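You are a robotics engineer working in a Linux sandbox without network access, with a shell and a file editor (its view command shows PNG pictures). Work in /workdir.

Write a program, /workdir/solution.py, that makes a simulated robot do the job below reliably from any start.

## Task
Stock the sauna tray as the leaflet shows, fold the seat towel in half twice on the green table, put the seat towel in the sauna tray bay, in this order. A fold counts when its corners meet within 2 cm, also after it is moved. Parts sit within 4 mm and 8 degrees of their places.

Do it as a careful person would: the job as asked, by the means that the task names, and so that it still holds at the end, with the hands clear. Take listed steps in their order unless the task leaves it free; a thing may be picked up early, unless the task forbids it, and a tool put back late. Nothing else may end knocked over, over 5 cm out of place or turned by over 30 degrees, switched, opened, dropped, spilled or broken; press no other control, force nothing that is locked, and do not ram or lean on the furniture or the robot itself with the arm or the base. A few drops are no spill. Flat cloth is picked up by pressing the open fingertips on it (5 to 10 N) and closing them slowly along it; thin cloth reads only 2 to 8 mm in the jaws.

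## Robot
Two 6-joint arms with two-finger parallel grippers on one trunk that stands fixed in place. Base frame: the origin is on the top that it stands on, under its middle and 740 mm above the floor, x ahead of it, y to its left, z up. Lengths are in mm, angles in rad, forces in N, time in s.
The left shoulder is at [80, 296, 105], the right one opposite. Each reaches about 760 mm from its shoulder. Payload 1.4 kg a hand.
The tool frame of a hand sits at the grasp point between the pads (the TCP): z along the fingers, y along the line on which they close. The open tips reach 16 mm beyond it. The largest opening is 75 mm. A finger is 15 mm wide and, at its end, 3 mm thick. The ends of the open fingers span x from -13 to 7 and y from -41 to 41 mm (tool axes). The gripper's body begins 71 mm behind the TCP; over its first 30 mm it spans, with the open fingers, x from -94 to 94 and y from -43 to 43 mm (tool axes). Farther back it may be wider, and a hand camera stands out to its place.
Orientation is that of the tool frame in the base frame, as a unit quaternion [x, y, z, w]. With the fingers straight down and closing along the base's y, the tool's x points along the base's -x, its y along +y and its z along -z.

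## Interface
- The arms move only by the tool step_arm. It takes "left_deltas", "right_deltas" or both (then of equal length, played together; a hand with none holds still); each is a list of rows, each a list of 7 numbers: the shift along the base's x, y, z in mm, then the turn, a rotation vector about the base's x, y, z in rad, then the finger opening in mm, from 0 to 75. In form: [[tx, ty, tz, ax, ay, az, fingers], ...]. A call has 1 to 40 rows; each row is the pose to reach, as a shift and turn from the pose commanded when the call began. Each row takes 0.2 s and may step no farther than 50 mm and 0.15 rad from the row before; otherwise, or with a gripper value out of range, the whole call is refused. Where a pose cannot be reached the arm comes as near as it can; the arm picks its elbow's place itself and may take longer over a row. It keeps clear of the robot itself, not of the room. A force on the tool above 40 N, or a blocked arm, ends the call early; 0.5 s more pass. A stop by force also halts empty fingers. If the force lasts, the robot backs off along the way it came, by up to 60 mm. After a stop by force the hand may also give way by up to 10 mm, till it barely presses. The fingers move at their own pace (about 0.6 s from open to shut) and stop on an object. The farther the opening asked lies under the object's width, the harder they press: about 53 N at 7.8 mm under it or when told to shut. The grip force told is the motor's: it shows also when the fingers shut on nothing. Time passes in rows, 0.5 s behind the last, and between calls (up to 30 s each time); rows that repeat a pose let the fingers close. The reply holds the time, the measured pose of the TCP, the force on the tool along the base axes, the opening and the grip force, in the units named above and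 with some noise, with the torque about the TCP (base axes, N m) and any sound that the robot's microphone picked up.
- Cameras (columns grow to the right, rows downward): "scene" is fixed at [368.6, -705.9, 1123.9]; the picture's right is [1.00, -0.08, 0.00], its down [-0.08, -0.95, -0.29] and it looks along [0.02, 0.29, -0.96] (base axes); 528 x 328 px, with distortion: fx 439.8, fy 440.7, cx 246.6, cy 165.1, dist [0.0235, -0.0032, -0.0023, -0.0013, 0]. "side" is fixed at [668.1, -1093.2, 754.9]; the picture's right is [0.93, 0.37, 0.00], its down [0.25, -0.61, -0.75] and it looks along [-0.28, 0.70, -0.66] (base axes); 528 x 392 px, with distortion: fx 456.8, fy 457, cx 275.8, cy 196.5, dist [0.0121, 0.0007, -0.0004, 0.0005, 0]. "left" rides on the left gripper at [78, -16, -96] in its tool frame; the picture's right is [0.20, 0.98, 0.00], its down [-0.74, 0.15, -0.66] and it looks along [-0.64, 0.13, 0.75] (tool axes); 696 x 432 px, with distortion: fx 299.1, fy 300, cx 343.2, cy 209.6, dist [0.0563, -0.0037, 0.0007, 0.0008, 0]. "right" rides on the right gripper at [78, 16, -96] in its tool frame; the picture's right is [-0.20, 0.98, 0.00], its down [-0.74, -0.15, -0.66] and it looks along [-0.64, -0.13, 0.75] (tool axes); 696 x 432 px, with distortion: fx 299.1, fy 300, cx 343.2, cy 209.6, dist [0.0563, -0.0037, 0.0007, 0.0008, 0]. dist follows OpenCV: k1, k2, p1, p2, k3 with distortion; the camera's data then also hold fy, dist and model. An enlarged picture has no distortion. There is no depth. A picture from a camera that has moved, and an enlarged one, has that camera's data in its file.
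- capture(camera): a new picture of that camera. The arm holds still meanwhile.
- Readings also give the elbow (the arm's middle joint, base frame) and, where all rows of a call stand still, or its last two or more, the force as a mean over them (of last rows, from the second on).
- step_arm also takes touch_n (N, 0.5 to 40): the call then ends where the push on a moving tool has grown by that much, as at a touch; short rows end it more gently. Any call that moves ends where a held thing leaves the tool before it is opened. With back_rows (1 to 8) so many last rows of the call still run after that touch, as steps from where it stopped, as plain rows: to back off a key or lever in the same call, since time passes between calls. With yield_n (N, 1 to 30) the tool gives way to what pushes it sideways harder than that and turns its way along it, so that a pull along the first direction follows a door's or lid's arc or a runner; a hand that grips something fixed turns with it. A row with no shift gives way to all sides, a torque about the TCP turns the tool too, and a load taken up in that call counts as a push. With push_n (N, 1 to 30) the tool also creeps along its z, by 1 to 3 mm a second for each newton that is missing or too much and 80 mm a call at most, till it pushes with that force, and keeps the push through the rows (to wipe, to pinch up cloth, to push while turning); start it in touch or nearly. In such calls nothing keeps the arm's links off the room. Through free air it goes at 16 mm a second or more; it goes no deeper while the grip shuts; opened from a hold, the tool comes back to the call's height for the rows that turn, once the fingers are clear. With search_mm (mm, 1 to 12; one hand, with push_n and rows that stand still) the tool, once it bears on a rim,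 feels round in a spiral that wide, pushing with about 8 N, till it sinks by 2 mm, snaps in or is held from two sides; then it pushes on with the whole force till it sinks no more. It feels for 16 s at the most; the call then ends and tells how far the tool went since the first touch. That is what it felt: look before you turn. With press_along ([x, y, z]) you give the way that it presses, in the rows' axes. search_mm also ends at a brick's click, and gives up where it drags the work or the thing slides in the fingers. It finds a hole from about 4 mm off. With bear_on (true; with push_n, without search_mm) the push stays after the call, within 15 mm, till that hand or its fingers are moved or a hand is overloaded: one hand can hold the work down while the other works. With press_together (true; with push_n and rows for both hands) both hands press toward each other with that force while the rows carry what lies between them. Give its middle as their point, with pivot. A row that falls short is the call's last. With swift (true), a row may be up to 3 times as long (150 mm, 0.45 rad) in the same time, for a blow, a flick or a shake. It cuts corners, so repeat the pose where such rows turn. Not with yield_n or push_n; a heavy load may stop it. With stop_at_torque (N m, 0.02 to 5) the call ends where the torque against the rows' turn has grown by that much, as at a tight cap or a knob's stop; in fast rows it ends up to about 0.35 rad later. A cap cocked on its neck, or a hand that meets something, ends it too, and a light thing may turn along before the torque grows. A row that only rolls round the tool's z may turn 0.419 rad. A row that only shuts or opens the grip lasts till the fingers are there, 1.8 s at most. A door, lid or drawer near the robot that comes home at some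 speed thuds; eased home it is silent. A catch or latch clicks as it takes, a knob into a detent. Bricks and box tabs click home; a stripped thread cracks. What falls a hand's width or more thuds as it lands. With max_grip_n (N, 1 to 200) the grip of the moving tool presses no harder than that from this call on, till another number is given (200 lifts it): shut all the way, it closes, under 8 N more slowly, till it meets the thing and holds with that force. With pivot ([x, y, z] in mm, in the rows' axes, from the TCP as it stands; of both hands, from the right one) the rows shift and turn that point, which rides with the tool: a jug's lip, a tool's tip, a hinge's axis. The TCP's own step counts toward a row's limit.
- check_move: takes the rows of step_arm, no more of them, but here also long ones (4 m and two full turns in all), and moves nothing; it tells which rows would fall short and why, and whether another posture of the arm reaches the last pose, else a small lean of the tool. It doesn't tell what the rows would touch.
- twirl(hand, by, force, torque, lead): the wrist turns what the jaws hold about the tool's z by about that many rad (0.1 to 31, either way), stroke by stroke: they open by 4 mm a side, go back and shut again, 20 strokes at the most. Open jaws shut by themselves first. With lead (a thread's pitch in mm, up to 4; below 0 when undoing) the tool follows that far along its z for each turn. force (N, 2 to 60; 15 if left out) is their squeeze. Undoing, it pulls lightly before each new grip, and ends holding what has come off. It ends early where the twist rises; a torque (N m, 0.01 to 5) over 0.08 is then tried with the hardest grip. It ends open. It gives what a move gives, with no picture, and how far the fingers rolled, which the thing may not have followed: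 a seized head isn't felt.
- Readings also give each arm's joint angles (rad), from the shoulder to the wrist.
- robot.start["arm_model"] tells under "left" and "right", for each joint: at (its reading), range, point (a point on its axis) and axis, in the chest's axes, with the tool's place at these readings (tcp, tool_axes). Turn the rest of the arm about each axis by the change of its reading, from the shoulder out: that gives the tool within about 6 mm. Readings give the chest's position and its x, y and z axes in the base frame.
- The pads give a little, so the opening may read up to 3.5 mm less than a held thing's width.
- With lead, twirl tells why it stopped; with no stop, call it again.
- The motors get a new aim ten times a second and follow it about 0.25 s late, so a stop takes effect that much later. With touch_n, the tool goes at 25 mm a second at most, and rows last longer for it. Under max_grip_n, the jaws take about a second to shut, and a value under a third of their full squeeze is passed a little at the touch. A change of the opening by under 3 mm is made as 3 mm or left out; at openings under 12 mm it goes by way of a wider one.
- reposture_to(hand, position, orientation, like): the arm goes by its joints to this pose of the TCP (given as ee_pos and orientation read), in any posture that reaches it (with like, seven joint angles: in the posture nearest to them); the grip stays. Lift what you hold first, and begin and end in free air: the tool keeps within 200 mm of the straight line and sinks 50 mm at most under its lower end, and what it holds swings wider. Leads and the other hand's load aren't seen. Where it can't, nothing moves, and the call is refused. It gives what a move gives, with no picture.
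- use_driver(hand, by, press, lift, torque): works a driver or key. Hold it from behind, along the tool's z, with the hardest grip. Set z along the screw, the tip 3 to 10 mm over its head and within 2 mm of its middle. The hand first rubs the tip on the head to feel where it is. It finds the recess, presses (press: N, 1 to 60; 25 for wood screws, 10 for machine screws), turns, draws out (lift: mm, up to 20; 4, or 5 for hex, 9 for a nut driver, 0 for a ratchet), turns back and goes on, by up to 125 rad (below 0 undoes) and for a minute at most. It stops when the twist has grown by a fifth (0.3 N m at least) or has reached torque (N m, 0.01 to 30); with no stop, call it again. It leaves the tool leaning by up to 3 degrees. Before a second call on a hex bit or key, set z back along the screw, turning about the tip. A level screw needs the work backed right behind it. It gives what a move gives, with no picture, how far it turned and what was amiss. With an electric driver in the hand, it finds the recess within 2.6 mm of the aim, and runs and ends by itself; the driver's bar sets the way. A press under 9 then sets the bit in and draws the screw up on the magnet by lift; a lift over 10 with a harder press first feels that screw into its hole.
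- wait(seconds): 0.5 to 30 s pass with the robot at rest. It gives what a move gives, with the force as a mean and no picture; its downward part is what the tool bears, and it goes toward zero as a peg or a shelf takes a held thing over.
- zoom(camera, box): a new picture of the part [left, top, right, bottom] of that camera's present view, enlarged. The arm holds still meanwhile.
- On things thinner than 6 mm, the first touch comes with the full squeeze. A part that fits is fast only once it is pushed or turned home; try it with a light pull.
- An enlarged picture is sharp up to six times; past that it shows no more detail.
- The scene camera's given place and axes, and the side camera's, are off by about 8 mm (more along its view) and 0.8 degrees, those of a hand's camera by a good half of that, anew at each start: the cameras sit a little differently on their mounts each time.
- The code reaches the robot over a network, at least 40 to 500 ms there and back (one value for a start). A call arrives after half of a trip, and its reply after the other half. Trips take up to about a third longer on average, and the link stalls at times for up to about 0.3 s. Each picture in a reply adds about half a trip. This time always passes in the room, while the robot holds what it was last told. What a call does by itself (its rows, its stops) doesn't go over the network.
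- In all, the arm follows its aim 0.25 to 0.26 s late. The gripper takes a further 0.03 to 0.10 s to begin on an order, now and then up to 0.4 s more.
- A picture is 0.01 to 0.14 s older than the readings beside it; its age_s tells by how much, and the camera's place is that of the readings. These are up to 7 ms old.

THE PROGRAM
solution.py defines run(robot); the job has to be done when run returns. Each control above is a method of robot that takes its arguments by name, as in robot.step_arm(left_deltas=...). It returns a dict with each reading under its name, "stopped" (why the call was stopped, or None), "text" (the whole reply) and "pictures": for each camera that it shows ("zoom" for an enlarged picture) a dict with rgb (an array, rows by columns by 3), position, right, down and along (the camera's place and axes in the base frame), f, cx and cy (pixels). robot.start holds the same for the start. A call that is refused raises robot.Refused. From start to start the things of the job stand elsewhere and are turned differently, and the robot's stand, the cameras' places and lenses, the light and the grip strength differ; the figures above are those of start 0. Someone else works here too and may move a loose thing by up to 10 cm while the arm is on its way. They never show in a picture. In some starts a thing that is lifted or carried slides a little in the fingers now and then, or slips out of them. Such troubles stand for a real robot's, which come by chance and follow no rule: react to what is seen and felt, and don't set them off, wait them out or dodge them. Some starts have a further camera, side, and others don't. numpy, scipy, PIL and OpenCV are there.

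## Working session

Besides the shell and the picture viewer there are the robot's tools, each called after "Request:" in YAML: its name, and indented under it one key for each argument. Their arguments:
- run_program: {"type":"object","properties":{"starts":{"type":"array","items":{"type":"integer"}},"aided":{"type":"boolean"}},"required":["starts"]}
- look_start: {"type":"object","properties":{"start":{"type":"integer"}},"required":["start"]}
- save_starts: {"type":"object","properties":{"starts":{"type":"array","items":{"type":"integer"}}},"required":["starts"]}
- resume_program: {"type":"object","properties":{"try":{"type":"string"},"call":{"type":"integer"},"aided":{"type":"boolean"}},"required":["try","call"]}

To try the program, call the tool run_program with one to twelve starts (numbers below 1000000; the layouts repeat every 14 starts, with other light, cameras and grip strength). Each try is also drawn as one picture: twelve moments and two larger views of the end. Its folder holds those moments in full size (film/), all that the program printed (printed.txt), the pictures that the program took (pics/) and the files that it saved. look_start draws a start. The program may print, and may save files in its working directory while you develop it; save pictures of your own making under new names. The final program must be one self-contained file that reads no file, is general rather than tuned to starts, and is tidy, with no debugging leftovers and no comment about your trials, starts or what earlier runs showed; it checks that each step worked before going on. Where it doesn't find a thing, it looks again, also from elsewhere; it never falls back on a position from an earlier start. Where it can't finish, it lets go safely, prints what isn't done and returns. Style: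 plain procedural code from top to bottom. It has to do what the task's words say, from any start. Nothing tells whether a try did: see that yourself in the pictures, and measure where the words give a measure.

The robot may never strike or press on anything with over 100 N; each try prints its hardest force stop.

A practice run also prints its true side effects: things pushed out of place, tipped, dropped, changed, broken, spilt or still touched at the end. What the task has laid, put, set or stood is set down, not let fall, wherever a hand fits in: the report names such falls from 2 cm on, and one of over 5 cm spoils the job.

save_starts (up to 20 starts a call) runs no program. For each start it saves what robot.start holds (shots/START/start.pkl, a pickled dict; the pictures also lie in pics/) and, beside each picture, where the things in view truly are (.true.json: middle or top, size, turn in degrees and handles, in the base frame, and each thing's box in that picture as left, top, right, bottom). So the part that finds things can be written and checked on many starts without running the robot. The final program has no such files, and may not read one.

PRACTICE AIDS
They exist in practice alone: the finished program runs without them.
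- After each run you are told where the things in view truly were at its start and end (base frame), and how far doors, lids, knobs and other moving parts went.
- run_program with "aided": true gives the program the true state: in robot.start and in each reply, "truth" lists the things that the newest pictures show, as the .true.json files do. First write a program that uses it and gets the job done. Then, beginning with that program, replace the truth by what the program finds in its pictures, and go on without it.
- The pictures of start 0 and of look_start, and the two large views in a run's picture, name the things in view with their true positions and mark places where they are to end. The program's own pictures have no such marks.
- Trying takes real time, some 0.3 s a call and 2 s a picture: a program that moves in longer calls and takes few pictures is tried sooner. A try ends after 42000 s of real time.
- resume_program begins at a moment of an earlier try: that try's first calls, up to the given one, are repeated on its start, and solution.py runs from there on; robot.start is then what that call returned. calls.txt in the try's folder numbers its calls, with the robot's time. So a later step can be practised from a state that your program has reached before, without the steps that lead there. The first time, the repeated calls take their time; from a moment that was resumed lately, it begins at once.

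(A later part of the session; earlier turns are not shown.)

```bash
cd /workdir && cat dev/src/10_geometry.py dev/src/15_body.py dev/src/20_things.py dev/src/40_arms.py
```

```text
"""Stock the sauna tray, fold the seat towel in half twice and lay it in the tray's bay.

Lengths are in mm, angles in rad. A pose is a 4 x 4 matrix; most helpers also take stacks of them.
"""
from types import SimpleNamespace

import cv2
import numpy as np
from numpy.linalg import inv, norm
from scipy.optimize import least_squares
from scipy.spatial.transform import Rotation


# ---------------------------------------------------------------- poses

def turn(axis, angle):
    """A rotation about x, y or z (axis 0, 1 or 2)."""
    angle = np.asarray(angle, float)
    i, j = (axis + 1) % 3, (axis + 2) % 3
    T = np.zeros(angle.shape + (4, 4))
    T[..., axis, axis] = T[..., 3, 3] = 1
    T[..., i, i] = T[..., j, j] = np.cos(angle)
    T[..., j, i] = np.sin(angle)
    T[..., i, j] = -np.sin(angle)
    return T


def shift(x, y, z):
    point = np.stack(np.broadcast_arrays(x, y, z), -1)
    T = np.tile(np.eye(4), point.shape[:-1] + (1, 1))
    T[..., :3, 3] = point
    return T


def to_pose(vector):
    """The pose for a shift and a rotation vector."""
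    vector = np.asarray(vector, float)
    T = shift(vector[..., 0], vector[..., 1], vector[..., 2])
    T[..., :3, :3] = Rotation.from_rotvec(vector[..., 3:].reshape(-1, 3)).as_matrix().reshape(T[..., :3, :3].shape)
    return T


def to_vector(T):
    rotation = Rotation.from_matrix(T[..., :3, :3].reshape(-1, 3, 3)).as_rotvec()
    return np.concatenate([T[..., :3, 3], rotation.reshape(T.shape[:-2] + (3,))], -1)


def apply(T, points):
    return points @ np.swapaxes(T[..., :3, :3], -1, -2) + T[..., None, :3, 3]


def unit(vector):
    return vector / np.maximum(norm(vector, axis=-1, keepdims=True), 1e-9)


def heading(vector):
    return np.arctan2(vector[..., 1], vector[..., 0])


def grid(*axes):
    """Every combination of the given values, one in a row."""
    return np.stack(np.meshgrid(*axes, indexing="ij"), -1).reshape(-1, len(axes)).astype(float)


def blend(start, end, steps):
    """Poses on the straight line from start to end, both included."""
    share = np.linspace(0, 1, steps + 1)[:, None]
    poses = to_pose(share * to_vector(inv(start) @ end))
    return start @ poses


# ---------------------------------------------------------------- the arms

SIDE = {"left": -1.0, "right": 1.0}
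JOINT_LOW = np.array([-2.583, -1.536, 0.5, -1.536, 0.1, -2.059])
JOINT_HIGH = np.array([3.019, 2.059, 3.054, 1.536, 3.04, 2.059])
UPPER_ARM, FOREARM, WRIST_DROP, TOOL_OFFSET = 264.0, (245.0, 60.0), 74.0, (44.0, 166.3)
DOWN = turn(1, np.pi)


def arm_foot(hand):
    return np.array([60.0, -300.0 * SIDE[hand], 105.0])


def links(hand, q):
    """The poses of upper arm, forearm, wrist and tool for the joint angles q."""
    side = SIDE[hand]
    upper = shift(*arm_foot(hand)) @ turn(2, side * q[..., 0]) @ shift(20, 0, 0) @ turn(1, q[..., 1])
    fore = upper @ shift(0, 0, UPPER_ARM) @ turn(1, q[..., 2] - np.pi / 2)
    wrist = fore @ shift(FOREARM[0], 0, FOREARM[1]) @ turn(1, q[..., 3] - np.pi / 2)
    tool = wrist @ shift(0, 0, -WRIST_DROP) @ turn(0, side * (np.pi / 2 - q[..., 4])) @ turn(2, -side * q[..., 5])
    return upper, fore, wrist, tool @ shift(-TOOL_OFFSET[0], 0, -TOOL_OFFSET[1]) @ DOWN


def inverse_kinematics(hand, T):
    """The elbow-up joint angles for a tool pose; NaN where it is out of reach."""
    side = SIDE[hand]
    wrist = T[..., :3, :] @ np.array([-TOOL_OFFSET[0], 0, -TOOL_OFFSET[1], 1]) - arm_foot(hand)
    yaw = heading(wrist)
    M = turn(2, -yaw) @ T @ DOWN
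    pitch = np.arctan2(M[..., 0, 2], M[..., 2, 2])
    sway = np.arcsin(np.clip(M[..., 1, 2], -1, 1))
    roll = np.arctan2(M[..., 1, 0], M[..., 1, 1])
    out = norm(wrist[..., :2], axis=-1) - 20 + WRIST_DROP * np.sin(pitch)
    up = wrist[..., 2] + WRIST_DROP * np.cos(pitch)
    fore = norm(FOREARM)
    cosine = (out ** 2 + up ** 2 - UPPER_ARM ** 2 - fore ** 2) / (2 * UPPER_ARM * fore)
    bend = np.arccos(np.where(abs(cosine) < 1, cosine, np.nan))
    shoulder = np.arctan2(out, up) - np.arctan2(fore * np.sin(bend), UPPER_ARM + fore * np.cos(bend))
    elbow = bend + np.arctan2(FOREARM[1], FOREARM[0])
    return np.stack([side * yaw, shoulder, elbow, pitch - shoulder - elbow + np.pi,
                     np.pi / 2 + side * sway, -side * roll], -1)


def joint_room(q):
    """How far the joints stay from their limits."""
    return np.nan_to_num(np.minimum(q - JOINT_LOW, JOINT_HIGH - q).min(-1), nan=-1.0)


def tool_at(point, yaw, tilt, roll=0.0):
    """Fingers down at a point, tipped forward by tilt towards the heading yaw, then rolled."""
    point = np.asarray(point, float)
    place = shift(point[..., 0], point[..., 1], point[..., 2])
    return place @ turn(2, yaw) @ turn(1, -np.asarray(tilt)) @ turn(2, roll) @ DOWN


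def spheres(start, end, count):
    """Rows of centre and radius along a line."""
    return np.linspace(start, end, count, dtype=float)


def moved(T, balls):
    centres = apply(T, balls[:, :3])
    return np.concatenate([centres, np.broadcast_to(balls[:, 3:], centres.shape[:-1] + (1,))], -1)


def hand_spheres(hand, opening):
    """The convex pieces of a hand in its tool frame, each as rows of centre and radius."""
    slices = [(14, -8, 2, 3), (4, -16, 3, 3), (-8, -27, 5, 4), (-22, -39, 7, 4), (-38, -56, 10, 4), (-55, -82, 13, 4)]
    finger = [spheres((7 - r, opening / 2 + r, z, r), (back + r, opening / 2 + r, z, r), n) for z, back, r, n in slices]
    fingers = [np.vstack(rows) * [1, side, 1, 1] for side in (-1, 1) for rows in (finger[:4], finger[3:])]
    rail = np.c_[grid(np.linspace(-82, -7, 4), np.linspace(-31, 31, 4), [-82]), np.full(16, 15)]
    motor = np.vstack([spheres((-44, 0, -112, 32), (-44, 0, -170, 38), 4), spheres((-80, -14, -108, 17), (-80, 14, -108, 17), 2)])
    camera = np.array([[86, 17 * SIDE[hand], -110, 20.0]])
    return fingers + [rail, motor, camera, spheres((-10, 0, -125, 8), (75, 14 * SIDE[hand], -122, 8), 7)]


# Upper arm, forearm and wrist in their own frames, and the foot that they stand on.
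LINK_SPHERES = [np.vstack([[0, 0, 0, 54], np.c_[grid([0], [-14, 14], np.linspace(38, UPPER_ARM, 7)), np.full(14, 33)]]),
                np.vstack([spheres((0, 0, 0, 45), (60, 0, 60, 42), 3), spheres((100, 0, 60, 38), (245, 0, 60, 40), 5)]),
                np.vstack([spheres((0, 0, 0, 40), (65, 0, -WRIST_DROP, 40), 4), [[25, 0, -WRIST_DROP, 38]]])]
FOOT_SPHERES = spheres((0, 0, -75, 55), (0, 0, 0, 55), 3)


# ---------------------------------------------------------------- the things

# Colours relative to the table's green: log(red / green), log(blue / green), log(brightness).
COLOURS = {
    "table": (0.0, 0.0, 0.0),
    "brown glass": (0.5, -0.14, -0.5),
    "black": (0.27, 0.17, -0.65),
    "white": (0.14, 0.23, 0.6),
    "label": (0.17, 0.13, 0.45),
    "blue": (-0.29, 0.67, 0.1),
    "green": (-0.31, -0.33, -0.2),
    "yellow": (0.32, -0.84, 0.17),
    "orange": (0.5, -0.74, -0.16),
    "brown cap": (0.59, -0.23, -0.25),
    "soap": (0.32, 0.09, -0.72),
    "wood": (0.26, -0.04, 0.48),
    "bristle": (0.2, 0.03, 0.22),
    "pink": (0.82, 0.42, 0.33),
    "stone": (0.16, 0.19, 0.14),
    "insert": (0.35, 0.1, -0.38),
    "tray": (0.49, -0.16, 0.05),
    "paper": (0.15, 0.22, 0.7),
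    "wall": (0.82, 0.09, -0.3),
}
ROUGH = {"stone": True, "bristle": True, "wood": False}
GREY = np.array([0.15, 0.22], np.float32)
COLOUR_INDEX = {name: i for i, name in enumerate(COLOURS)}


def rounded_box(size, radius):
    """Vertices of an upright box with rounded edges."""
    size = np.array(size, float)
    directions = unit(grid([0, 0.5, 1], [0, 0.5, 1], [0, 0.5, 1])[1:])
    corner = size / 2 - radius + radius * directions
    return np.vstack([corner * sign for sign in grid([-1, 1], [-1, 1], [-1, 1])]) + [0, 0, size[2] / 2]


def rings(profile, count=48):
    """Vertices of a solid of revolution, from its (radius, height) pairs."""
    angle = np.arange(count) * 2 * np.pi / count
    return np.vstack([np.c_[r * np.cos(angle), r * np.sin(angle), np.full(count, z)] for r, z in profile])


def box_skin(size, paint, step):
    """Rows of point, normal, area and colour that cover an upright box."""
    rows = []
    for axis in range(3):
        counts = [1 if i == axis else max(2, round(size[i] / step)) for i in range(3)]
        face = grid(*[(np.arange(n) + 0.5) / n - 0.5 for n in counts]) * size + [0, 0, size[2] / 2]
        area = np.prod(size) / size[axis] / len(face)
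        for normal in (np.eye(3)[axis], -np.eye(3)[axis]):
            rows += [[*p, *normal, area, COLOUR_INDEX[paint(*p)]] for p in face + normal * size[axis] / 2]
    return np.array(rows)


def box_thing(size, radius, paint, step, **more):
    return SimpleNamespace(size=np.array(size, float), round=False, pieces=[rounded_box(size, radius)], edges=None,
                           skin=box_skin(size, paint, step), **more)


def box_part(size, radius, paint, pocket, turns):
    """A box-shaped part; turns are the headings in its pocket that look the same."""
    return box_thing(size, radius, paint, 7, pocket=pocket, turns=np.array(turns))


def bottle_part(width, height, body, cap, pocket):
    r, neck, shoulder, label = width / 2, height - 16.0, height - 28.0, (height - 72.0, height - 42.0)
    bands = [(0, 0, r, 0, body), (r, 0, r, label[0], body), (r, label[0], r, label[1], "label"),
             (r, label[1], r, shoulder, body), (r, shoulder, 10, neck, body),
             (10, neck, 10, height, cap), (10, height, 0, height, cap)]
    rows = []
    for r0, z0, r1, z1, colour in bands:
        length = np.hypot(r1 - r0, z1 - z0)
        count = int(np.ceil(length / 10))
        for share, angle in grid((np.arange(count) + 0.5) / count, np.arange(10) * np.pi / 5):
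            radius, out = r0 + share * (r1 - r0), np.array([np.cos(angle), np.sin(angle)])
            rows.append([*radius * out, z0 + share * (z1 - z0), *out * (z1 - z0) / length, (r0 - r1) / length,
                         radius * np.pi / 5 * length / count, COLOUR_INDEX[colour]])
    pieces = [rings([(r - 1, 0), (r, 1), (r, shoulder), (10, neck)]), rings([(10, neck), (10, height)])]
    return SimpleNamespace(size=np.array([width, width, height], float), round=True, pieces=pieces, edges=None,
                           skin=np.array(rows), pocket=pocket, turns=np.arange(24) * np.pi / 12)


def timer_paint(x, y, z):
    if y > -8.9 or abs(x) > 5 or not 42 < z < 123:
        return "wood"
    return "pink" if z < 77 else "white"


# The parts in the order of the leaflet's steps, each with its pocket in the tray's frame.
PARTS = {
    "pumice stone": box_part((42, 20, 75), 5, lambda x, y, z: "stone", (-95.6, -87), (0, np.pi)),
    "nail brush": box_part((34, 24, 85), 2, lambda x, y, z: "wood" if y > 0 else "bristle", (-32.3, -87), (0,)),
    "soap": box_part((50, 24, 70), 4, lambda x, y, z: "soap", (92.3, -87), (0, np.pi)),
    "sand timer": box_part((30, 18, 130), 2, timer_paint, (26, -87), (0,)),
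    "tar bottle": bottle_part(38, 113, "brown glass", "black", (98.5, -147)),
    "birch bottle": bottle_part(29, 98, "green", "yellow", (33, -147)),
    "honey bottle": bottle_part(41, 80, "orange", "brown cap", (-30.3, -147)),
    "lotion bottle": bottle_part(34, 103, "white", "blue", (-96.5, -147)),
}
PARTS["nail brush"].pieces = [rounded_box((34, 12, 85), 3) + [0, 6, 0], rounded_box((29.5, 12, 81), 1) + [0, -6, 2]]

# The tray's frame: origin under its middle, y from the pockets towards the bay.
TRAY_SIZE, TRAY_FLOOR, BAY_SIZE, BAY_MIDDLE = (270.0, 360.0, 30.0), 5.0, (256.0, 235.0), (0.0, 55.5)


def edge_line(start, end, step):
    """Rows of point and direction along a straight edge."""
    start, end = np.array(start, float), np.array(end, float)
    count = max(2, int(norm(end - start) / step))
    share = (np.arange(count)[:, None] + 0.5) / count
    return np.c_[start + share * (end - start), np.tile(unit(end - start), (count, 1))]


def edge_frame(x, y, z, width, depth, step):
    corners = np.array([[-1, -1, 0], [1, -1, 0], [1, 1, 0], [-1, 1, 0]]) * [width / 2, depth / 2, 0] + [x, y, z]
    return np.vstack([edge_line(corners[i - 1], corners[i], step) for i in range(4)])


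def tray_edges():
    """The tray's rim and the mouths of its pockets, which are 2 mm wider than their parts."""
    width, depth, top = TRAY_SIZE
    rows = [edge_frame(0, 0, top, width, depth, 8), edge_frame(*BAY_MIDDLE, top, *BAY_SIZE, 8)]
    for part in PARTS.values():
        if part.round:
            mouth = rings([(part.size[0] / 2 + 1, 0)], 28)
            rows.append(np.c_[mouth + [*part.pocket, top], np.cross([0, 0, 1], unit(mouth))])
        else:
            rows.append(edge_frame(*part.pocket, top, *part.size[:2] + 2, 4))
    return np.vstack(rows)


TRAY = box_thing(TRAY_SIZE, 0, lambda x, y, z: "insert" if y < -62 else "tray", 25)
TRAY.edges = tray_edges()
LEAFLET, LEAFLET_LEAN = box_thing((420, 2, 297), 0, lambda x, y, z: "paper", 35), -0.47


# ---------------------------------------------------------------- the real arms and their cameras

class Trouble(Exception):
    """A step did not work."""


# An arm's errors: offsets of its six joints, a shift of its foot, and shift and turn of its camera on the mount.
ERROR_SPREAD = np.r_[[0.012] * 3, [0.04] * 3, [4] * 3, 4, 4, 7, [0.008] * 3]
MID_POSTURE = np.array([-0.2, 0.07, 1.73, 1.34, 1.57, -0.2])


def foot_shift(hand, errors):
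    """The foot's shift, reckoned so that the joints' offsets leave the tool in place in the middle of its reach."""
    drift = links(hand, MID_POSTURE + errors[:6])[3] - links(hand, MID_POSTURE)[3]
    return shift(*errors[6:9] - drift[:3, 3])


def true_links(job, hand, q):
    errors = job.arms[hand].errors
    return foot_shift(hand, errors) @ np.array(links(hand, q + errors[:6]))


def joints_for(job, hand, T):
    """The joint readings at which the tool truly has this pose."""
    errors = job.arms[hand].errors
    return inverse_kinematics(hand, inv(foot_shift(hand, errors)) @ T) - errors[:6]


def joints_now(job, hand):
    return np.delete(job.reading[hand + "_joint angles"], 2)


def tool_now(job, hand):
    return true_links(job, hand, joints_now(job, hand))[3]


def mount(job, hand):
    return job.arms[hand].mount @ to_pose(job.arms[hand].errors[9:])


def gap(job, hand):
    return job.reading[hand + "_finger_gap"]


def holding(job):
    """Whether the right hand's opening still fits the part that it took."""
    return job.load is not None and job.load.width - 6 < gap(job, "right") < job.load.width + 3


def body_now(job, hand):
    """The convex pieces of an arm as it stands."""
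    *arm, tool = true_links(job, hand, joints_now(job, hand))
    pieces = [moved(T, balls) for T, balls in zip(arm, LINK_SPHERES)] + [moved(shift(*arm_foot(hand)), FOOT_SPHERES)]
    return [moved(tool, balls) for balls in hand_spheres(hand, gap(job, hand))] + pieces


def play(job, paths, openings=None, **options):
    """Run paths of joint readings, one row for each posture. Gives why they were stopped, if they were."""
    count = len(next(iter(paths.values())))
    for first in range(0, count, 20):
        rows = {}
        for hand, path in paths.items():
            start, poses = links(hand, joints_now(job, hand))[3], links(hand, path[first:first + 20])[3]
            fingers = np.broadcast_to((openings or {}).get(hand, job.arms[hand].opening), count)[first:first + 20]
            rows[hand] = np.c_[poses[:, :3, 3] - start[:3, 3], to_vector(poses @ inv(start))[:, 3:], fingers]
            job.arms[hand].opening = fingers[-1]
        lead = int(max(max(norm(row[0, :3]) / 48, norm(row[0, 3:6]) / 0.14) for row in rows.values()))
        ramp = np.c_[np.outer(np.arange(1, lead + 1) / (lead + 1), np.ones(6)), np.ones(lead)]
        deltas = {hand + "_deltas": np.vstack([ramp * row[0], row]).tolist() for hand, row in rows.items()}
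        job.reading = job.robot.step_arm(**deltas, **options)
        if job.load and not holding(job):
            raise Trouble(f"the {job.load.name} slipped in the fingers")
        if job.reading["stopped"]:
            return job.reading["stopped"]
    return None


def paced(paths, step):
    """The paths in as many even rows as it takes for no tool to go faster than step in a row."""
    length = 0
    for hand, path in paths.items():
        poses = links(hand, path)[3]
        moves = to_vector(inv(poses[:-1]) @ poses[1:])
        turns = np.maximum(norm(moves[:, 3:], axis=1), 0.7 * abs(np.diff(path, axis=0)).max(1))
        length = np.maximum(length, np.maximum(norm(moves[:, :3], axis=1), 320 * turns) + 1e-6)
    along = np.r_[0, np.cumsum(length)]
    at = np.linspace(0, along[-1], int(along[-1] / step) + 2)[1:]
    return {hand: np.stack([np.interp(at, along, joint) for joint in path.T], 1) for hand, path in paths.items()}


def reachable(job, hand, poses):
    """The joint path through these tool poses."""
    path = joints_for(job, hand, poses)
    if np.maximum(joint_room(path), joint_room(path + [0, 0, 0.2, 0, 0, 0])).min() < -0.02:
        raise Trouble(f"the {hand} hand can't reach along its way")
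    return path


def straight(job, hand, *goals):
    """The joint path that takes the tool along straight lines through these poses."""
    corners = [tool_now(job, hand), *goals]
    return reachable(job, hand, np.vstack([blend(a, b, 12) for a, b in zip(corners, corners[1:])]))


def follow(job, paths, step=30, openings=None):
    """Go along joint paths on which nothing should be met."""
    stopped = play(job, paced(paths, step), openings)
    if stopped:
        raise Trouble(f"the arm {stopped.split(';')[0]}")


def settle(job, hand, goal, tolerance=0.8, tries=4):
    """Make up for the joints' friction till the tool stands at the goal."""
    for _ in range(tries):
        error = to_vector(inv(goal) @ tool_now(job, hand))
        if max(norm(error[:3]), 80 * norm(error[3:])) < tolerance:
            break
        follow(job, {hand: straight(job, hand, goal)}, 15)


def set_fingers(job, hand, openings, **options):
    openings = np.atleast_1d(openings)
    return play(job, {hand: np.tile(joints_now(job, hand), (len(openings), 1))}, {hand: openings}, **options)


def look(job, camera, points=None):
    """A view from a camera, enlarged on the points if there are any, with its true pose and the robot masked out."""
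    if points is None:
        view = make_view(job.robot.capture(camera=camera)["pictures"][camera])
    else:
        whole = job.cameras[camera]
        whole.pose = job.scene_pose if camera == "scene" else tool_now(job, camera) @ mount(job, camera)
        pixels = np.clip(project(whole, points), 0, whole.size)
        half = whole.size / 2 * np.clip((np.ptp(pixels, axis=0) / whole.size).max(), 1 / 6, 1)
        middle = np.clip((pixels.min(0) + pixels.max(0)) / 2, half, whole.size - half)
        box = np.clip(np.r_[middle - half, middle + half], 0, np.tile(whole.size, 2)).tolist()
        view = make_view(job.robot.zoom(camera=camera, box=box)["pictures"]["zoom"])
    view.pose = job.scene_pose if camera == "scene" else tool_now(job, camera) @ mount(job, camera)
    if points is not None:
        view.scale = view.lens[0, 0] / norm(np.mean(points, 0) - view.pose[:3, 3])
    directions = unit(grid(*[(-1, 0, 1)] * 3))
    for hand in SIDE:
        pieces = body_now(job, hand)
        for balls in pieces[:5] if hand == camera else pieces:
            margin = 1.5 if hand == camera else 10
            hide(view, (balls[:, None, :3] + (balls[:, None, 3:] + margin) * directions).reshape(-1, 3))
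    return view
```

```bash
cd /workdir && cat dev/src/30_vision.py dev/src/50_planning.py
```

```text
# ---------------------------------------------------------------- pictures

def make_view(picture):
    """A picture without distortion, with its lens, its given pose and its colours relative to the table's."""
    lens = np.array([[picture["f"], 0, picture["cx"]], [0, picture.get("fy", picture["f"]), picture["cy"]], [0, 0, 1]])
    rgb, hidden = picture["rgb"].astype(np.float32), np.zeros(picture["rgb"].shape[:2], np.uint8)
    if "dist" in picture:
        maps = cv2.initUndistortRectifyMap(lens, np.array(picture["dist"], float), None, lens, hidden.shape[::-1], cv2.CV_32FC1)
        rgb = cv2.remap(rgb, *maps, cv2.INTER_LINEAR, borderMode=cv2.BORDER_REPLICATE)
        hidden = cv2.remap(hidden, *maps, cv2.INTER_NEAREST, borderValue=1)
    rgb = cv2.GaussianBlur(rgb, (0, 0), 0.7)
    pose = shift(*picture["position"])
    pose[:3, :3] = Rotation.from_matrix(np.array([picture["right"], picture["down"], picture["along"]]).T).as_matrix()
    log = np.log(rgb + 8)
    colour = np.dstack([log[..., 0] - log[..., 1], log[..., 2] - log[..., 1], log.mean(2)])
    green = (colour[..., 0] < -0.06) & (colour[..., 1] < -0.12) & (colour[..., 2] > 3.6)
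    colour -= np.median(colour[green], 0) if green.mean() > 0.01 else np.array([-0.2, -0.3, 4.8], np.float32)
    return SimpleNamespace(rgb=rgb, lens=lens, pose=pose, colour=colour, size=np.array(rgb.shape[1::-1]),
                           hidden=hidden, floor=-np.inf, likeness={}, scale=lens[0, 0] / (abs(pose[2, 3]) + 100))


def to_pixels(view, points):
    """Pixels of points that are given in the camera's frame."""
    return points[..., :2] / np.maximum(points[..., 2:], 1) * view.lens.diagonal()[:2] + view.lens[:2, 2]


def project(view, points):
    return to_pixels(view, apply(inv(view.pose), np.asarray(points, float)))


def unproject(view, pixels, height):
    """Where the pixels' rays meet a level plane."""
    flat = (np.asarray(pixels, float) - view.lens[:2, 2]) / view.lens.diagonal()[:2]
    rays = np.concatenate([flat, np.ones_like(flat[..., :1])], -1) @ view.pose[:3, :3].T
    return view.pose[:3, 3] + rays * (height - view.pose[2, 3]) / np.minimum(rays[..., 2:], -1e-3)


def sample(image, pixels, outside=0):
    if not pixels.size:
        return np.zeros(pixels.shape[:-1] + image.shape[2:])
    rows = pixels.reshape(-1, pixels.shape[-2], 2).astype(np.float32)
    values = [cv2.remap(image, block, None, cv2.INTER_LINEAR, borderValue=(outside,) * 4)
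              for block in np.split(rows, range(30000, len(rows), 30000))]
    return np.concatenate(values).reshape(pixels.shape[:-1] + image.shape[2:])


def hide(view, points):
    """Mark the picture as covered by the convex body with these vertices."""
    local = apply(inv(view.pose), points)
    if (local[:, 2] > 5).sum() > 2:
        hull = cv2.convexHull(np.clip(to_pixels(view, local[local[:, 2] > 5]), -9000, 9000).astype(np.int32))
        cv2.fillConvexPoly(view.hidden, hull, 1)
        cv2.polylines(view.hidden, [hull], True, 1, 3)


def in_sight(view, pixels):
    return sample(view.hidden.astype(np.float32), pixels, 1) < 0.01


def roughness(view):
    """From 0 to 1, how speckled or ribbed the picture is within a few millimetres of each pixel."""
    light = np.uint8(np.clip(128 + 60 * view.colour[..., 2], 0, 255))
    size = 2 * int(min(4.5 * view.scale, 12)) + 1
    ripple = cv2.medianBlur(cv2.absdiff(light, cv2.medianBlur(light, size)), size)
    return np.clip((ripple.astype(np.float32) - 1) / 3, 0, 1)


def likeness(view, name):
    """From 0 to 1, how much each pixel looks like the named colour in any light or shade."""
    if name not in view.likeness:
        target = np.array(COLOURS[name], np.float32)
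        spread = 0.07 + 0.22 * norm(target[:2] - GREY)
        off = (view.colour - target) / np.float32([spread, spread, 0.5])
        off[..., 2] *= np.where((off[..., 2] < 0) & (target[2] > 0.2), 0.7, 1)
        if norm(target[:2] - GREY) < 0.2:
            off[..., 0] *= np.where(off[..., 0] > 0, 0.5, 1)
        view.likeness[name] = 1 / (1 + ((off ** 2).sum(2) / 3) ** 2)
        if target[2] > 0.4:
            view.likeness[name] = np.maximum(view.likeness[name], np.float32(0.7) * (view.rgb[..., :2].min(2) > 246))
        if name in ROUGH and view.scale > 0.9:
            view.likeness[name] *= 1 - 0.6 * abs(roughness(view) - ROUGH[name])
    return view.likeness[name]


def colour_scores(view, thing, poses, thinning=1):
    """For each pose, how well the thing's colours are found inside its outline and not round it."""
    if not 0 < len(poses) <= 3000:
        blocks = [colour_scores(view, thing, poses[i:i + 3000], thinning) for i in range(0, len(poses), 3000)]
        return np.concatenate([np.zeros(0), *blocks])
    skin = thing.skin[np.random.default_rng(0).permutation(len(thing.skin))[::thinning]]
    colours = skin[:, 7].astype(int)
    maps = {i: likeness(view, list(COLOURS)[i]) for i in set(colours)}
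    local = inv(view.pose) @ poses
    points = apply(local, skin[:, :3])
    pixels = to_pixels(view, points)
    normals = skin[:, 3:6] @ np.swapaxes(local[:, :3, :3], 1, 2)
    facing = np.maximum(-(normals * unit(points)).sum(-1), 0) * skin[:, 6]
    seen = facing * in_sight(view, pixels)
    areas = np.array([(0.4 * facing + 0.6 * seen)[:, colours == i].sum(1) + 1 for i in maps])
    matches = np.array([(sample(maps[i], pixels[:, colours == i]) * seen[:, colours == i]).sum(1) for i in maps])
    inside = (matches / areas ** 0.6).sum(0) / (areas ** 0.4).sum(0)

    outward = rings([(1, 0)], 12)[:, :2]
    extreme = np.take_along_axis(pixels, (pixels @ outward.T).argmax(1)[..., None], 1)
    margin = np.sqrt(thinning ** 0.5 * skin[:, 6].mean()) * view.lens[0, 0] / np.maximum(points[:, :1, 2:], 20)
    ring = extreme + margin * outward
    ring = np.hstack([ring + share * (np.roll(ring, 1, 1) - ring) for share in (0, 0.25, 0.5, 0.75)])
    same = np.max(list(maps.values()), 0) * (1 - view.hidden)
    return inside - 0.6 * sample(same, ring, 0.2).mean(1)


def outline(view, thing, pose):
    """Rows of point and direction, in the thing's frame, along the edges that it shows in the view."""
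    if thing.edges is not None:
        return thing.edges
    local = inv(view.pose) @ pose
    flat = [to_pixels(view, apply(local, piece)).astype(np.float32) for piece in thing.pieces]
    hulls = [cv2.convexHull(pixels, returnPoints=False)[:, 0] for pixels in flat]
    rows = []
    for i, piece in enumerate(thing.pieces):
        loop = piece[np.r_[hulls[i], hulls[i][0]]]
        along = np.r_[0, np.cumsum(norm(np.diff(to_pixels(view, apply(local, loop)), axis=0), axis=1))]
        at = np.linspace(0, along[-1], 120 if i == 0 else 40, endpoint=False)
        points = np.stack([np.interp(at, along, axis) for axis in loop.T], 1)
        directions = unit(np.diff(loop, axis=0))[np.searchsorted(along, at, "right") - 1]
        others = [flat[j][hulls[j]] for j in range(len(flat)) if j != i]
        free = [all(cv2.pointPolygonTest(other, (float(u), float(v)), True) < -1 for other in others)
                for u, v in to_pixels(view, apply(local, points))]
        rows.append(np.c_[points, directions][free])
    rows = np.vstack(rows)
    return rows[apply(pose, rows[:, :3])[:, 2] > view.floor]


def edge_pixels(view, edges, pose):
    """The edges' pixels and their unit directions along and across."""
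    pixels = project(view, apply(pose, edges[:, :3]))
    along = unit(project(view, apply(pose, edges[:, :3] + 0.1 * edges[:, 3:])) - pixels)
    return pixels, along, along[:, ::-1] * [1, -1]


def edge_scores(view, edges, poses, blur):
    """For poses close to the first, how well their edges fall on the picture's."""
    image = cv2.GaussianBlur(np.log(view.rgb + 12), (0, 0), blur)
    gx, gy = blur * cv2.Sobel(image, -1, 1, 0), blur * cv2.Sobel(image, -1, 0, 1)
    xx, xy, yy = (gx * gx).sum(2), (gx * gy).sum(2), (gy * gy).sum(2)
    field = np.dstack([xx - yy, 2 * xy]) * ((1 - view.hidden) / (xx + yy + 0.3))[..., None]
    angle = 2 * heading(edge_pixels(view, edges, poses[0])[2])
    found = sample(field, project(view, apply(poses, edges[:, :3])))
    return (found[..., 0] @ np.cos(angle) + found[..., 1] @ np.sin(angle)) / len(edges)


def fit_edges(view, thing, pose, expected, doubt, reach):
    """Move a pose till the thing's edges lie on the picture's, searching about reach pixels across them.

    Gives the pose, the information that the picture holds about it, and the share of the edges
    in sight that was found.
    """
    length = 2 if thing.edges is not None else np.clip(3 * view.scale, 2, 7)
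    for width in np.geomspace(reach, 1, 10):
        edges = outline(view, thing, pose)
        pixels, along, across = edge_pixels(view, edges, pose)
        steps = np.arange(-2.5 * width - 1.5, 2.5 * width + 1.6, 0.5)
        lines = pixels[:, None] + across[:, None] * steps[:, None]
        profile = np.mean([sample(view.rgb, lines + k * along[:, None]) for k in np.linspace(-length, length, 7)], 0)
        change, grey = profile[:, 2:] - profile[:, :-2], unit(profile[:, 1:-1] + 8)
        lighter = (change * grey).sum(2, keepdims=True)
        slope = np.hypot(lighter[..., 0], 2 * norm(change - lighter * grey, axis=2)) / np.sqrt(profile.mean((1, 2)) + 10)[:, None]
        before, middle, after = slope[:, :-2], slope[:, 1:-1], slope[:, 2:]
        peaks = (middle >= before) * (middle >= after) * np.sqrt(middle) * np.exp(-0.5 * (steps[2:-2] / width) ** 2)
        best = np.arange(len(edges)), peaks.argmax(1)
        bend = np.minimum(before[best] - 2 * middle[best] + after[best], -1e-6)
        offset = steps[2:-2][best[1]] + np.clip(0.25 * (before[best] - after[best]) / bend, -0.5, 0.5)
        seen = in_sight(view, lines[:, [0, -1]]).all(1)
        weight = seen * (peaks[best] > 0) * np.minimum(middle[best] / 0.7, 1) ** 2 / (1 + (1.5 * offset / width) ** 2)
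        nudged = project(view, apply(pose @ to_pose(np.eye(6) * 1e-4), edges[:, :3]))
        jacobian = ((nudged - pixels) * across).sum(-1).T / 1e-4
        trust = (1 if thing.edges is not None else 0.25 / (1 + (0.5 * view.scale) ** 2)) / width
        information = trust * jacobian.T @ (jacobian * weight[:, None])
        pull = trust * jacobian.T @ (weight * offset) - inv(doubt) @ to_vector(inv(expected) @ pose)
        pose = pose @ to_pose(np.linalg.solve(information + inv(doubt), pull))
    return pose, information, weight.sum() / max(seen.sum(), 20)


def doubt_about(pose, centre, shifts, turns):
    """The covariance, in the pose's frame, of shifts along and turns about the axes of the pose centre."""
    spread = np.r_[np.broadcast_to(shifts, 3), np.broadcast_to(turns, 3)]
    moves = to_vector(inv(pose) @ centre @ to_pose(np.diag(spread) * 1e-3) @ inv(centre) @ pose) * 1e3
    return moves.T @ moves


DRAWS = np.vstack([np.zeros(6), np.random.default_rng(0).normal(size=(399, 6))])


def locate(view, thing, expected, doubt):
    """Find a thing near its expected pose; doubt is that pose's covariance in its own frame."""
    pose, spread = expected, np.linalg.cholesky(doubt + 1e-10 * np.eye(6))
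    for scale in (1.4, 0.7, 0.35, 0.2):
        poses = pose @ to_pose(scale * np.roll(DRAWS, int(scale * 10), 1) @ spread.T)
        cost = (to_vector(inv(expected) @ poses) @ inv(spread).T) ** 2
        pose = poses[(colour_scores(view, thing, poses) - 0.004 * cost.sum(1)).argmax()]
    if thing.edges is not None:
        for scale, blur in ((0.3, 4), (0.15, 3), (0.07, 2)):
            poses = pose @ to_pose(scale * np.vstack([np.roll(DRAWS, k, 1) for k in range(3)]) @ spread.T)
            pose = poses[edge_scores(view, thing.edges, poses, blur).argmax()]
    pose, information, share = fit_edges(view, thing, pose, expected, doubt + 1e-10 * np.eye(6), 4)
    return SimpleNamespace(pose=pose, information=information, share=share,
                           colour=colour_scores(view, thing, pose[None])[0])


# ---------------------------------------------------------------- keeping clear

def solid(pose, size, radius=0.0):
    """A box with rounded upright edges that stands on the pose."""
    return SimpleNamespace(inverse=inv(pose @ shift(0, 0, size[2] / 2)).astype(np.float32),
                           half=np.float32(size) / 2, radius=np.float32(radius))


def part_solid(name, pose):
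    part = PARTS[name]
    return solid(pose, part.size, part.size[0] / 2 if part.round else 2)


def pocket_pose(job, name):
    return job.tray @ shift(*PARTS[name].pocket, TRAY_FLOOR)


def tray_solids(job):
    """The block with the pockets and the three walls of the bay."""
    width, depth, top = TRAY_SIZE
    wall, block = (width - BAY_SIZE[0]) / 2, depth / 2 + BAY_MIDDLE[1] - BAY_SIZE[1] / 2
    boxes = [(0, (block - depth) / 2, width, block), (0, (depth - wall) / 2, width, wall),
             ((width - wall) / 2, 0, wall, depth), ((wall - width) / 2, 0, wall, depth)]
    return [solid(job.tray @ shift(x, y, 0), (*size, top)) for x, y, *size in boxes]


def ground(job, points):
    """The height of table, bay or pocket block under the points."""
    flat = (points[..., :2] - job.tray[:2, 3]) @ job.tray[:2, :2]
    in_bay = (abs(flat - BAY_MIDDLE) < np.array(BAY_SIZE) / 2).all(-1)
    return np.where(in_bay, TRAY_FLOOR, TRAY_SIZE[2] * (abs(flat) < np.array(TRAY_SIZE[:2]) / 2).all(-1))


def solids_but(job, *names):
    """The room, the tray, the towel and the parts, without the named ones. A lost part may be in its pocket."""
    lying = [name for name in PARTS if not job.load or name != job.load.name]
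    things = {name: part_solid(name, job.poses.get(name, pocket_pose(job, name))) for name in lying}
    things.update(job.fixtures, towel=job.towel)
    return [thing for name, thing in things.items() if thing and name not in names] + tray_solids(job)


def distance(balls, solids):
    """How far each set of spheres stays from the solids."""
    centres = balls[..., :3].reshape(-1, 3).astype(np.float32)
    nearest = np.full(len(centres), 200, np.float32)
    for thing in solids:
        x, y, z = abs(thing.inverse[:3, :3] @ centres.T + thing.inverse[:3, 3:]) - thing.half[:, None]
        x, y = x + thing.radius, y + thing.radius
        flat = np.sqrt(np.maximum(x, 0) ** 2 + np.maximum(y, 0) ** 2) + np.minimum(np.maximum(x, y), 0) - thing.radius
        outside = np.sqrt(np.maximum(flat, 0) ** 2 + np.maximum(z, 0) ** 2)
        nearest = np.minimum(nearest, outside + np.minimum(np.maximum(flat, z), 0))
    return (nearest.reshape(balls.shape[:-1]) - balls[..., 3]).min(-1)


def apart(balls, others):
    """How far each set of spheres stays from another."""
    a, b = balls[..., :3], others[..., :3]
    squares = (a ** 2).sum(-1)[..., None] + (b ** 2).sum(-1)[..., None, :] - 2 * a @ np.swapaxes(b, -1, -2)
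    return (np.sqrt(np.maximum(squares, 0)) - balls[..., 3:] - others[..., None, :, 3]).min((-1, -2))


def clearance(job, hand, q, opening, solids, load=None):
    """How far the arm and its load (spheres in the tool's frame) stay from everything, in each posture."""
    upper, fore, wrist, tool = true_links(job, hand, np.nan_to_num(q))
    fingers = moved(tool, np.vstack(hand_spheres(hand, opening) + ([] if load is None else [load])))
    arm = np.concatenate([moved(fore, LINK_SPHERES[1]), moved(wrist, LINK_SPHERES[2])], -2)
    base = moved(upper, LINK_SPHERES[0])
    whole = np.concatenate([fingers, arm, base], -2)
    other = np.vstack(body_now(job, "left" if hand == "right" else "right")[4:])[::2]
    floor = np.minimum(ground(job, tool[..., :3, 3]), TRAY_FLOOR)
    return np.min([distance(whole[..., :-len(LINK_SPHERES[0]), :], solids), 2 * distance(base[..., 1:, :], solids),
                   (whole[..., 2] - whole[..., 3]).min(-1) + 6 - floor,
                   apart(fingers, base[..., LINK_SPHERES[0][:, 2] < 180, :]) - 2,
                   apart(fingers, moved(shift(*arm_foot(hand)), FOOT_SPHERES)) + 3,
                   apart(whole[..., ::3, :], other) - 15, 400 * joint_room(q)], 0)


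def stations(path):
    """Postures along a joint path, closer together near its ends, and about how far the tool has gone at each."""
    along = 350 * np.r_[0, np.cumsum(norm(np.diff(path, axis=0) * [1, 1, 1, 0.7, 0.7, 0.4], axis=1))] + np.linspace(0, 1, len(path))
    near = np.minimum([0, 4, 10, 19, 32], along[-1] * np.arange(5) / 26)
    at = np.r_[near, np.linspace(near[-1], along[-1] - near[-1], 22)[1:-1], along[-1] - near[::-1]]
    return np.c_[np.stack([np.interp(at, along, joint) for joint in path.T], 1), at]


def route(job, hand, start, goal, opening, solids, load=None):
    """A joint path that bends round whatever stands between two postures."""
    share = np.linspace(0, 1, 41)
    line = start + np.sin(share[:, None] * np.pi / 2) ** 2 * (goal - start)
    bends = np.sin(np.pi * np.outer(share, [1, 2, 3]))
    ends = clearance(job, hand, line[[0, -1]], opening, solids, load)
    if ends[1] < -3:
        raise Trouble(f"no room for the {hand} arm at its goal")
    rng, best = np.random.default_rng(0), np.zeros((3, 6))
    for attempt, spread in enumerate([0, 0.06, 0.12, 0.08, 0.04, 0.03] + [0.3, 0.15, 0.08, 0.04] * 5):
        weights = best * rng.uniform(0.7, 1, (50 if spread else 1, 1, 1))
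        weights += spread * rng.normal(size=weights.shape) * [[1], [0.5], [0.3]]
        weights[0] = best
        paths = np.array([stations(path) for path in line + bends @ weights])
        paths, gone = paths[..., :6], paths[..., 6]
        wanted = np.minimum(np.minimum(ends[0] + 0.25 * gone, ends[1] + 0.25 * (gone[:, -1:] - gone)), 28)
        room = clearance(job, hand, paths, opening, solids, load)
        lack = np.maximum(wanted - room, 0) + 3 * np.maximum(np.minimum(wanted, 8) - room, 0)
        tool = true_links(job, hand, paths)[3][..., :3, 3]
        risk = np.maximum(tool[..., 2] - 320, 0) / 10 + (0 if load is None else np.maximum(40 - on_table(job, tool), 0) / 5)
        i = ((lack ** 2 + risk ** 2).sum(1) + 300 * (weights ** 2).sum((1, 2))).argmin()
        best, enough = weights[i], 25 if attempt == 0 else 6 if attempt == 25 else 16
        if (attempt == 0 or attempt % 4 == 1 < attempt) and (room[i] > np.minimum(wanted[i] - 4, enough)).all():
            if clearance(job, hand, paced({hand: paths[i]}, 8)[hand], opening, solids, load).min() > min(*ends, 8) - 2.5:
                return paths[i]
    raise Trouble(f"no free way for the {hand} arm")


def travel(job, hand, goal, opening=None, load=None):
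    """Take the arm to a posture; an opening is made on the way."""
    wide = max(gap(job, hand), opening or 0)
    path = route(job, hand, joints_now(job, hand), goal, wide, solids_but(job), load)
    follow(job, {hand: path}, 33, None if opening is None else {hand: opening})


def viewpoints(job, hand, point, near, far):
    """Postures, in no order, in which the hand is well clear and its camera sees a point past the fingers."""
    low, high = [-0.7, -0.6, -1.1, near, -0.3, -0.5], [0.7, 1.0, 1.1, far, 0.3, -0.2]
    yaw, tilt, roll, reach, column, row = np.random.default_rng(1).uniform(low, high, (2500, 6)).T
    tools = tool_at(np.zeros((len(yaw), 3)), heading(point - arm_foot(hand)) + yaw, tilt, roll)
    sight_line = reach[:, None] * unit(np.c_[column, row, np.ones(len(row))])
    tools[:, :3, 3] = point - apply(tools @ mount(job, hand), sight_line[:, None])[:, 0]
    q = joints_for(job, hand, tools)
    q = q[(joint_room(q) > 0.1) & (q[:, 1] > -0.6) & (tools[:, 2, 3] > 140)]
    room = clearance(job, hand, q, 75, solids_but(job))
    q = q[room > np.clip(room.max(initial=0) - 8, 10, 35)]
    if not len(q):
        raise Trouble(f"the {hand} camera can't get a view")
    return q


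def nearest(postures, q):
    return postures[abs(postures - q).max(1).argmin()]
```

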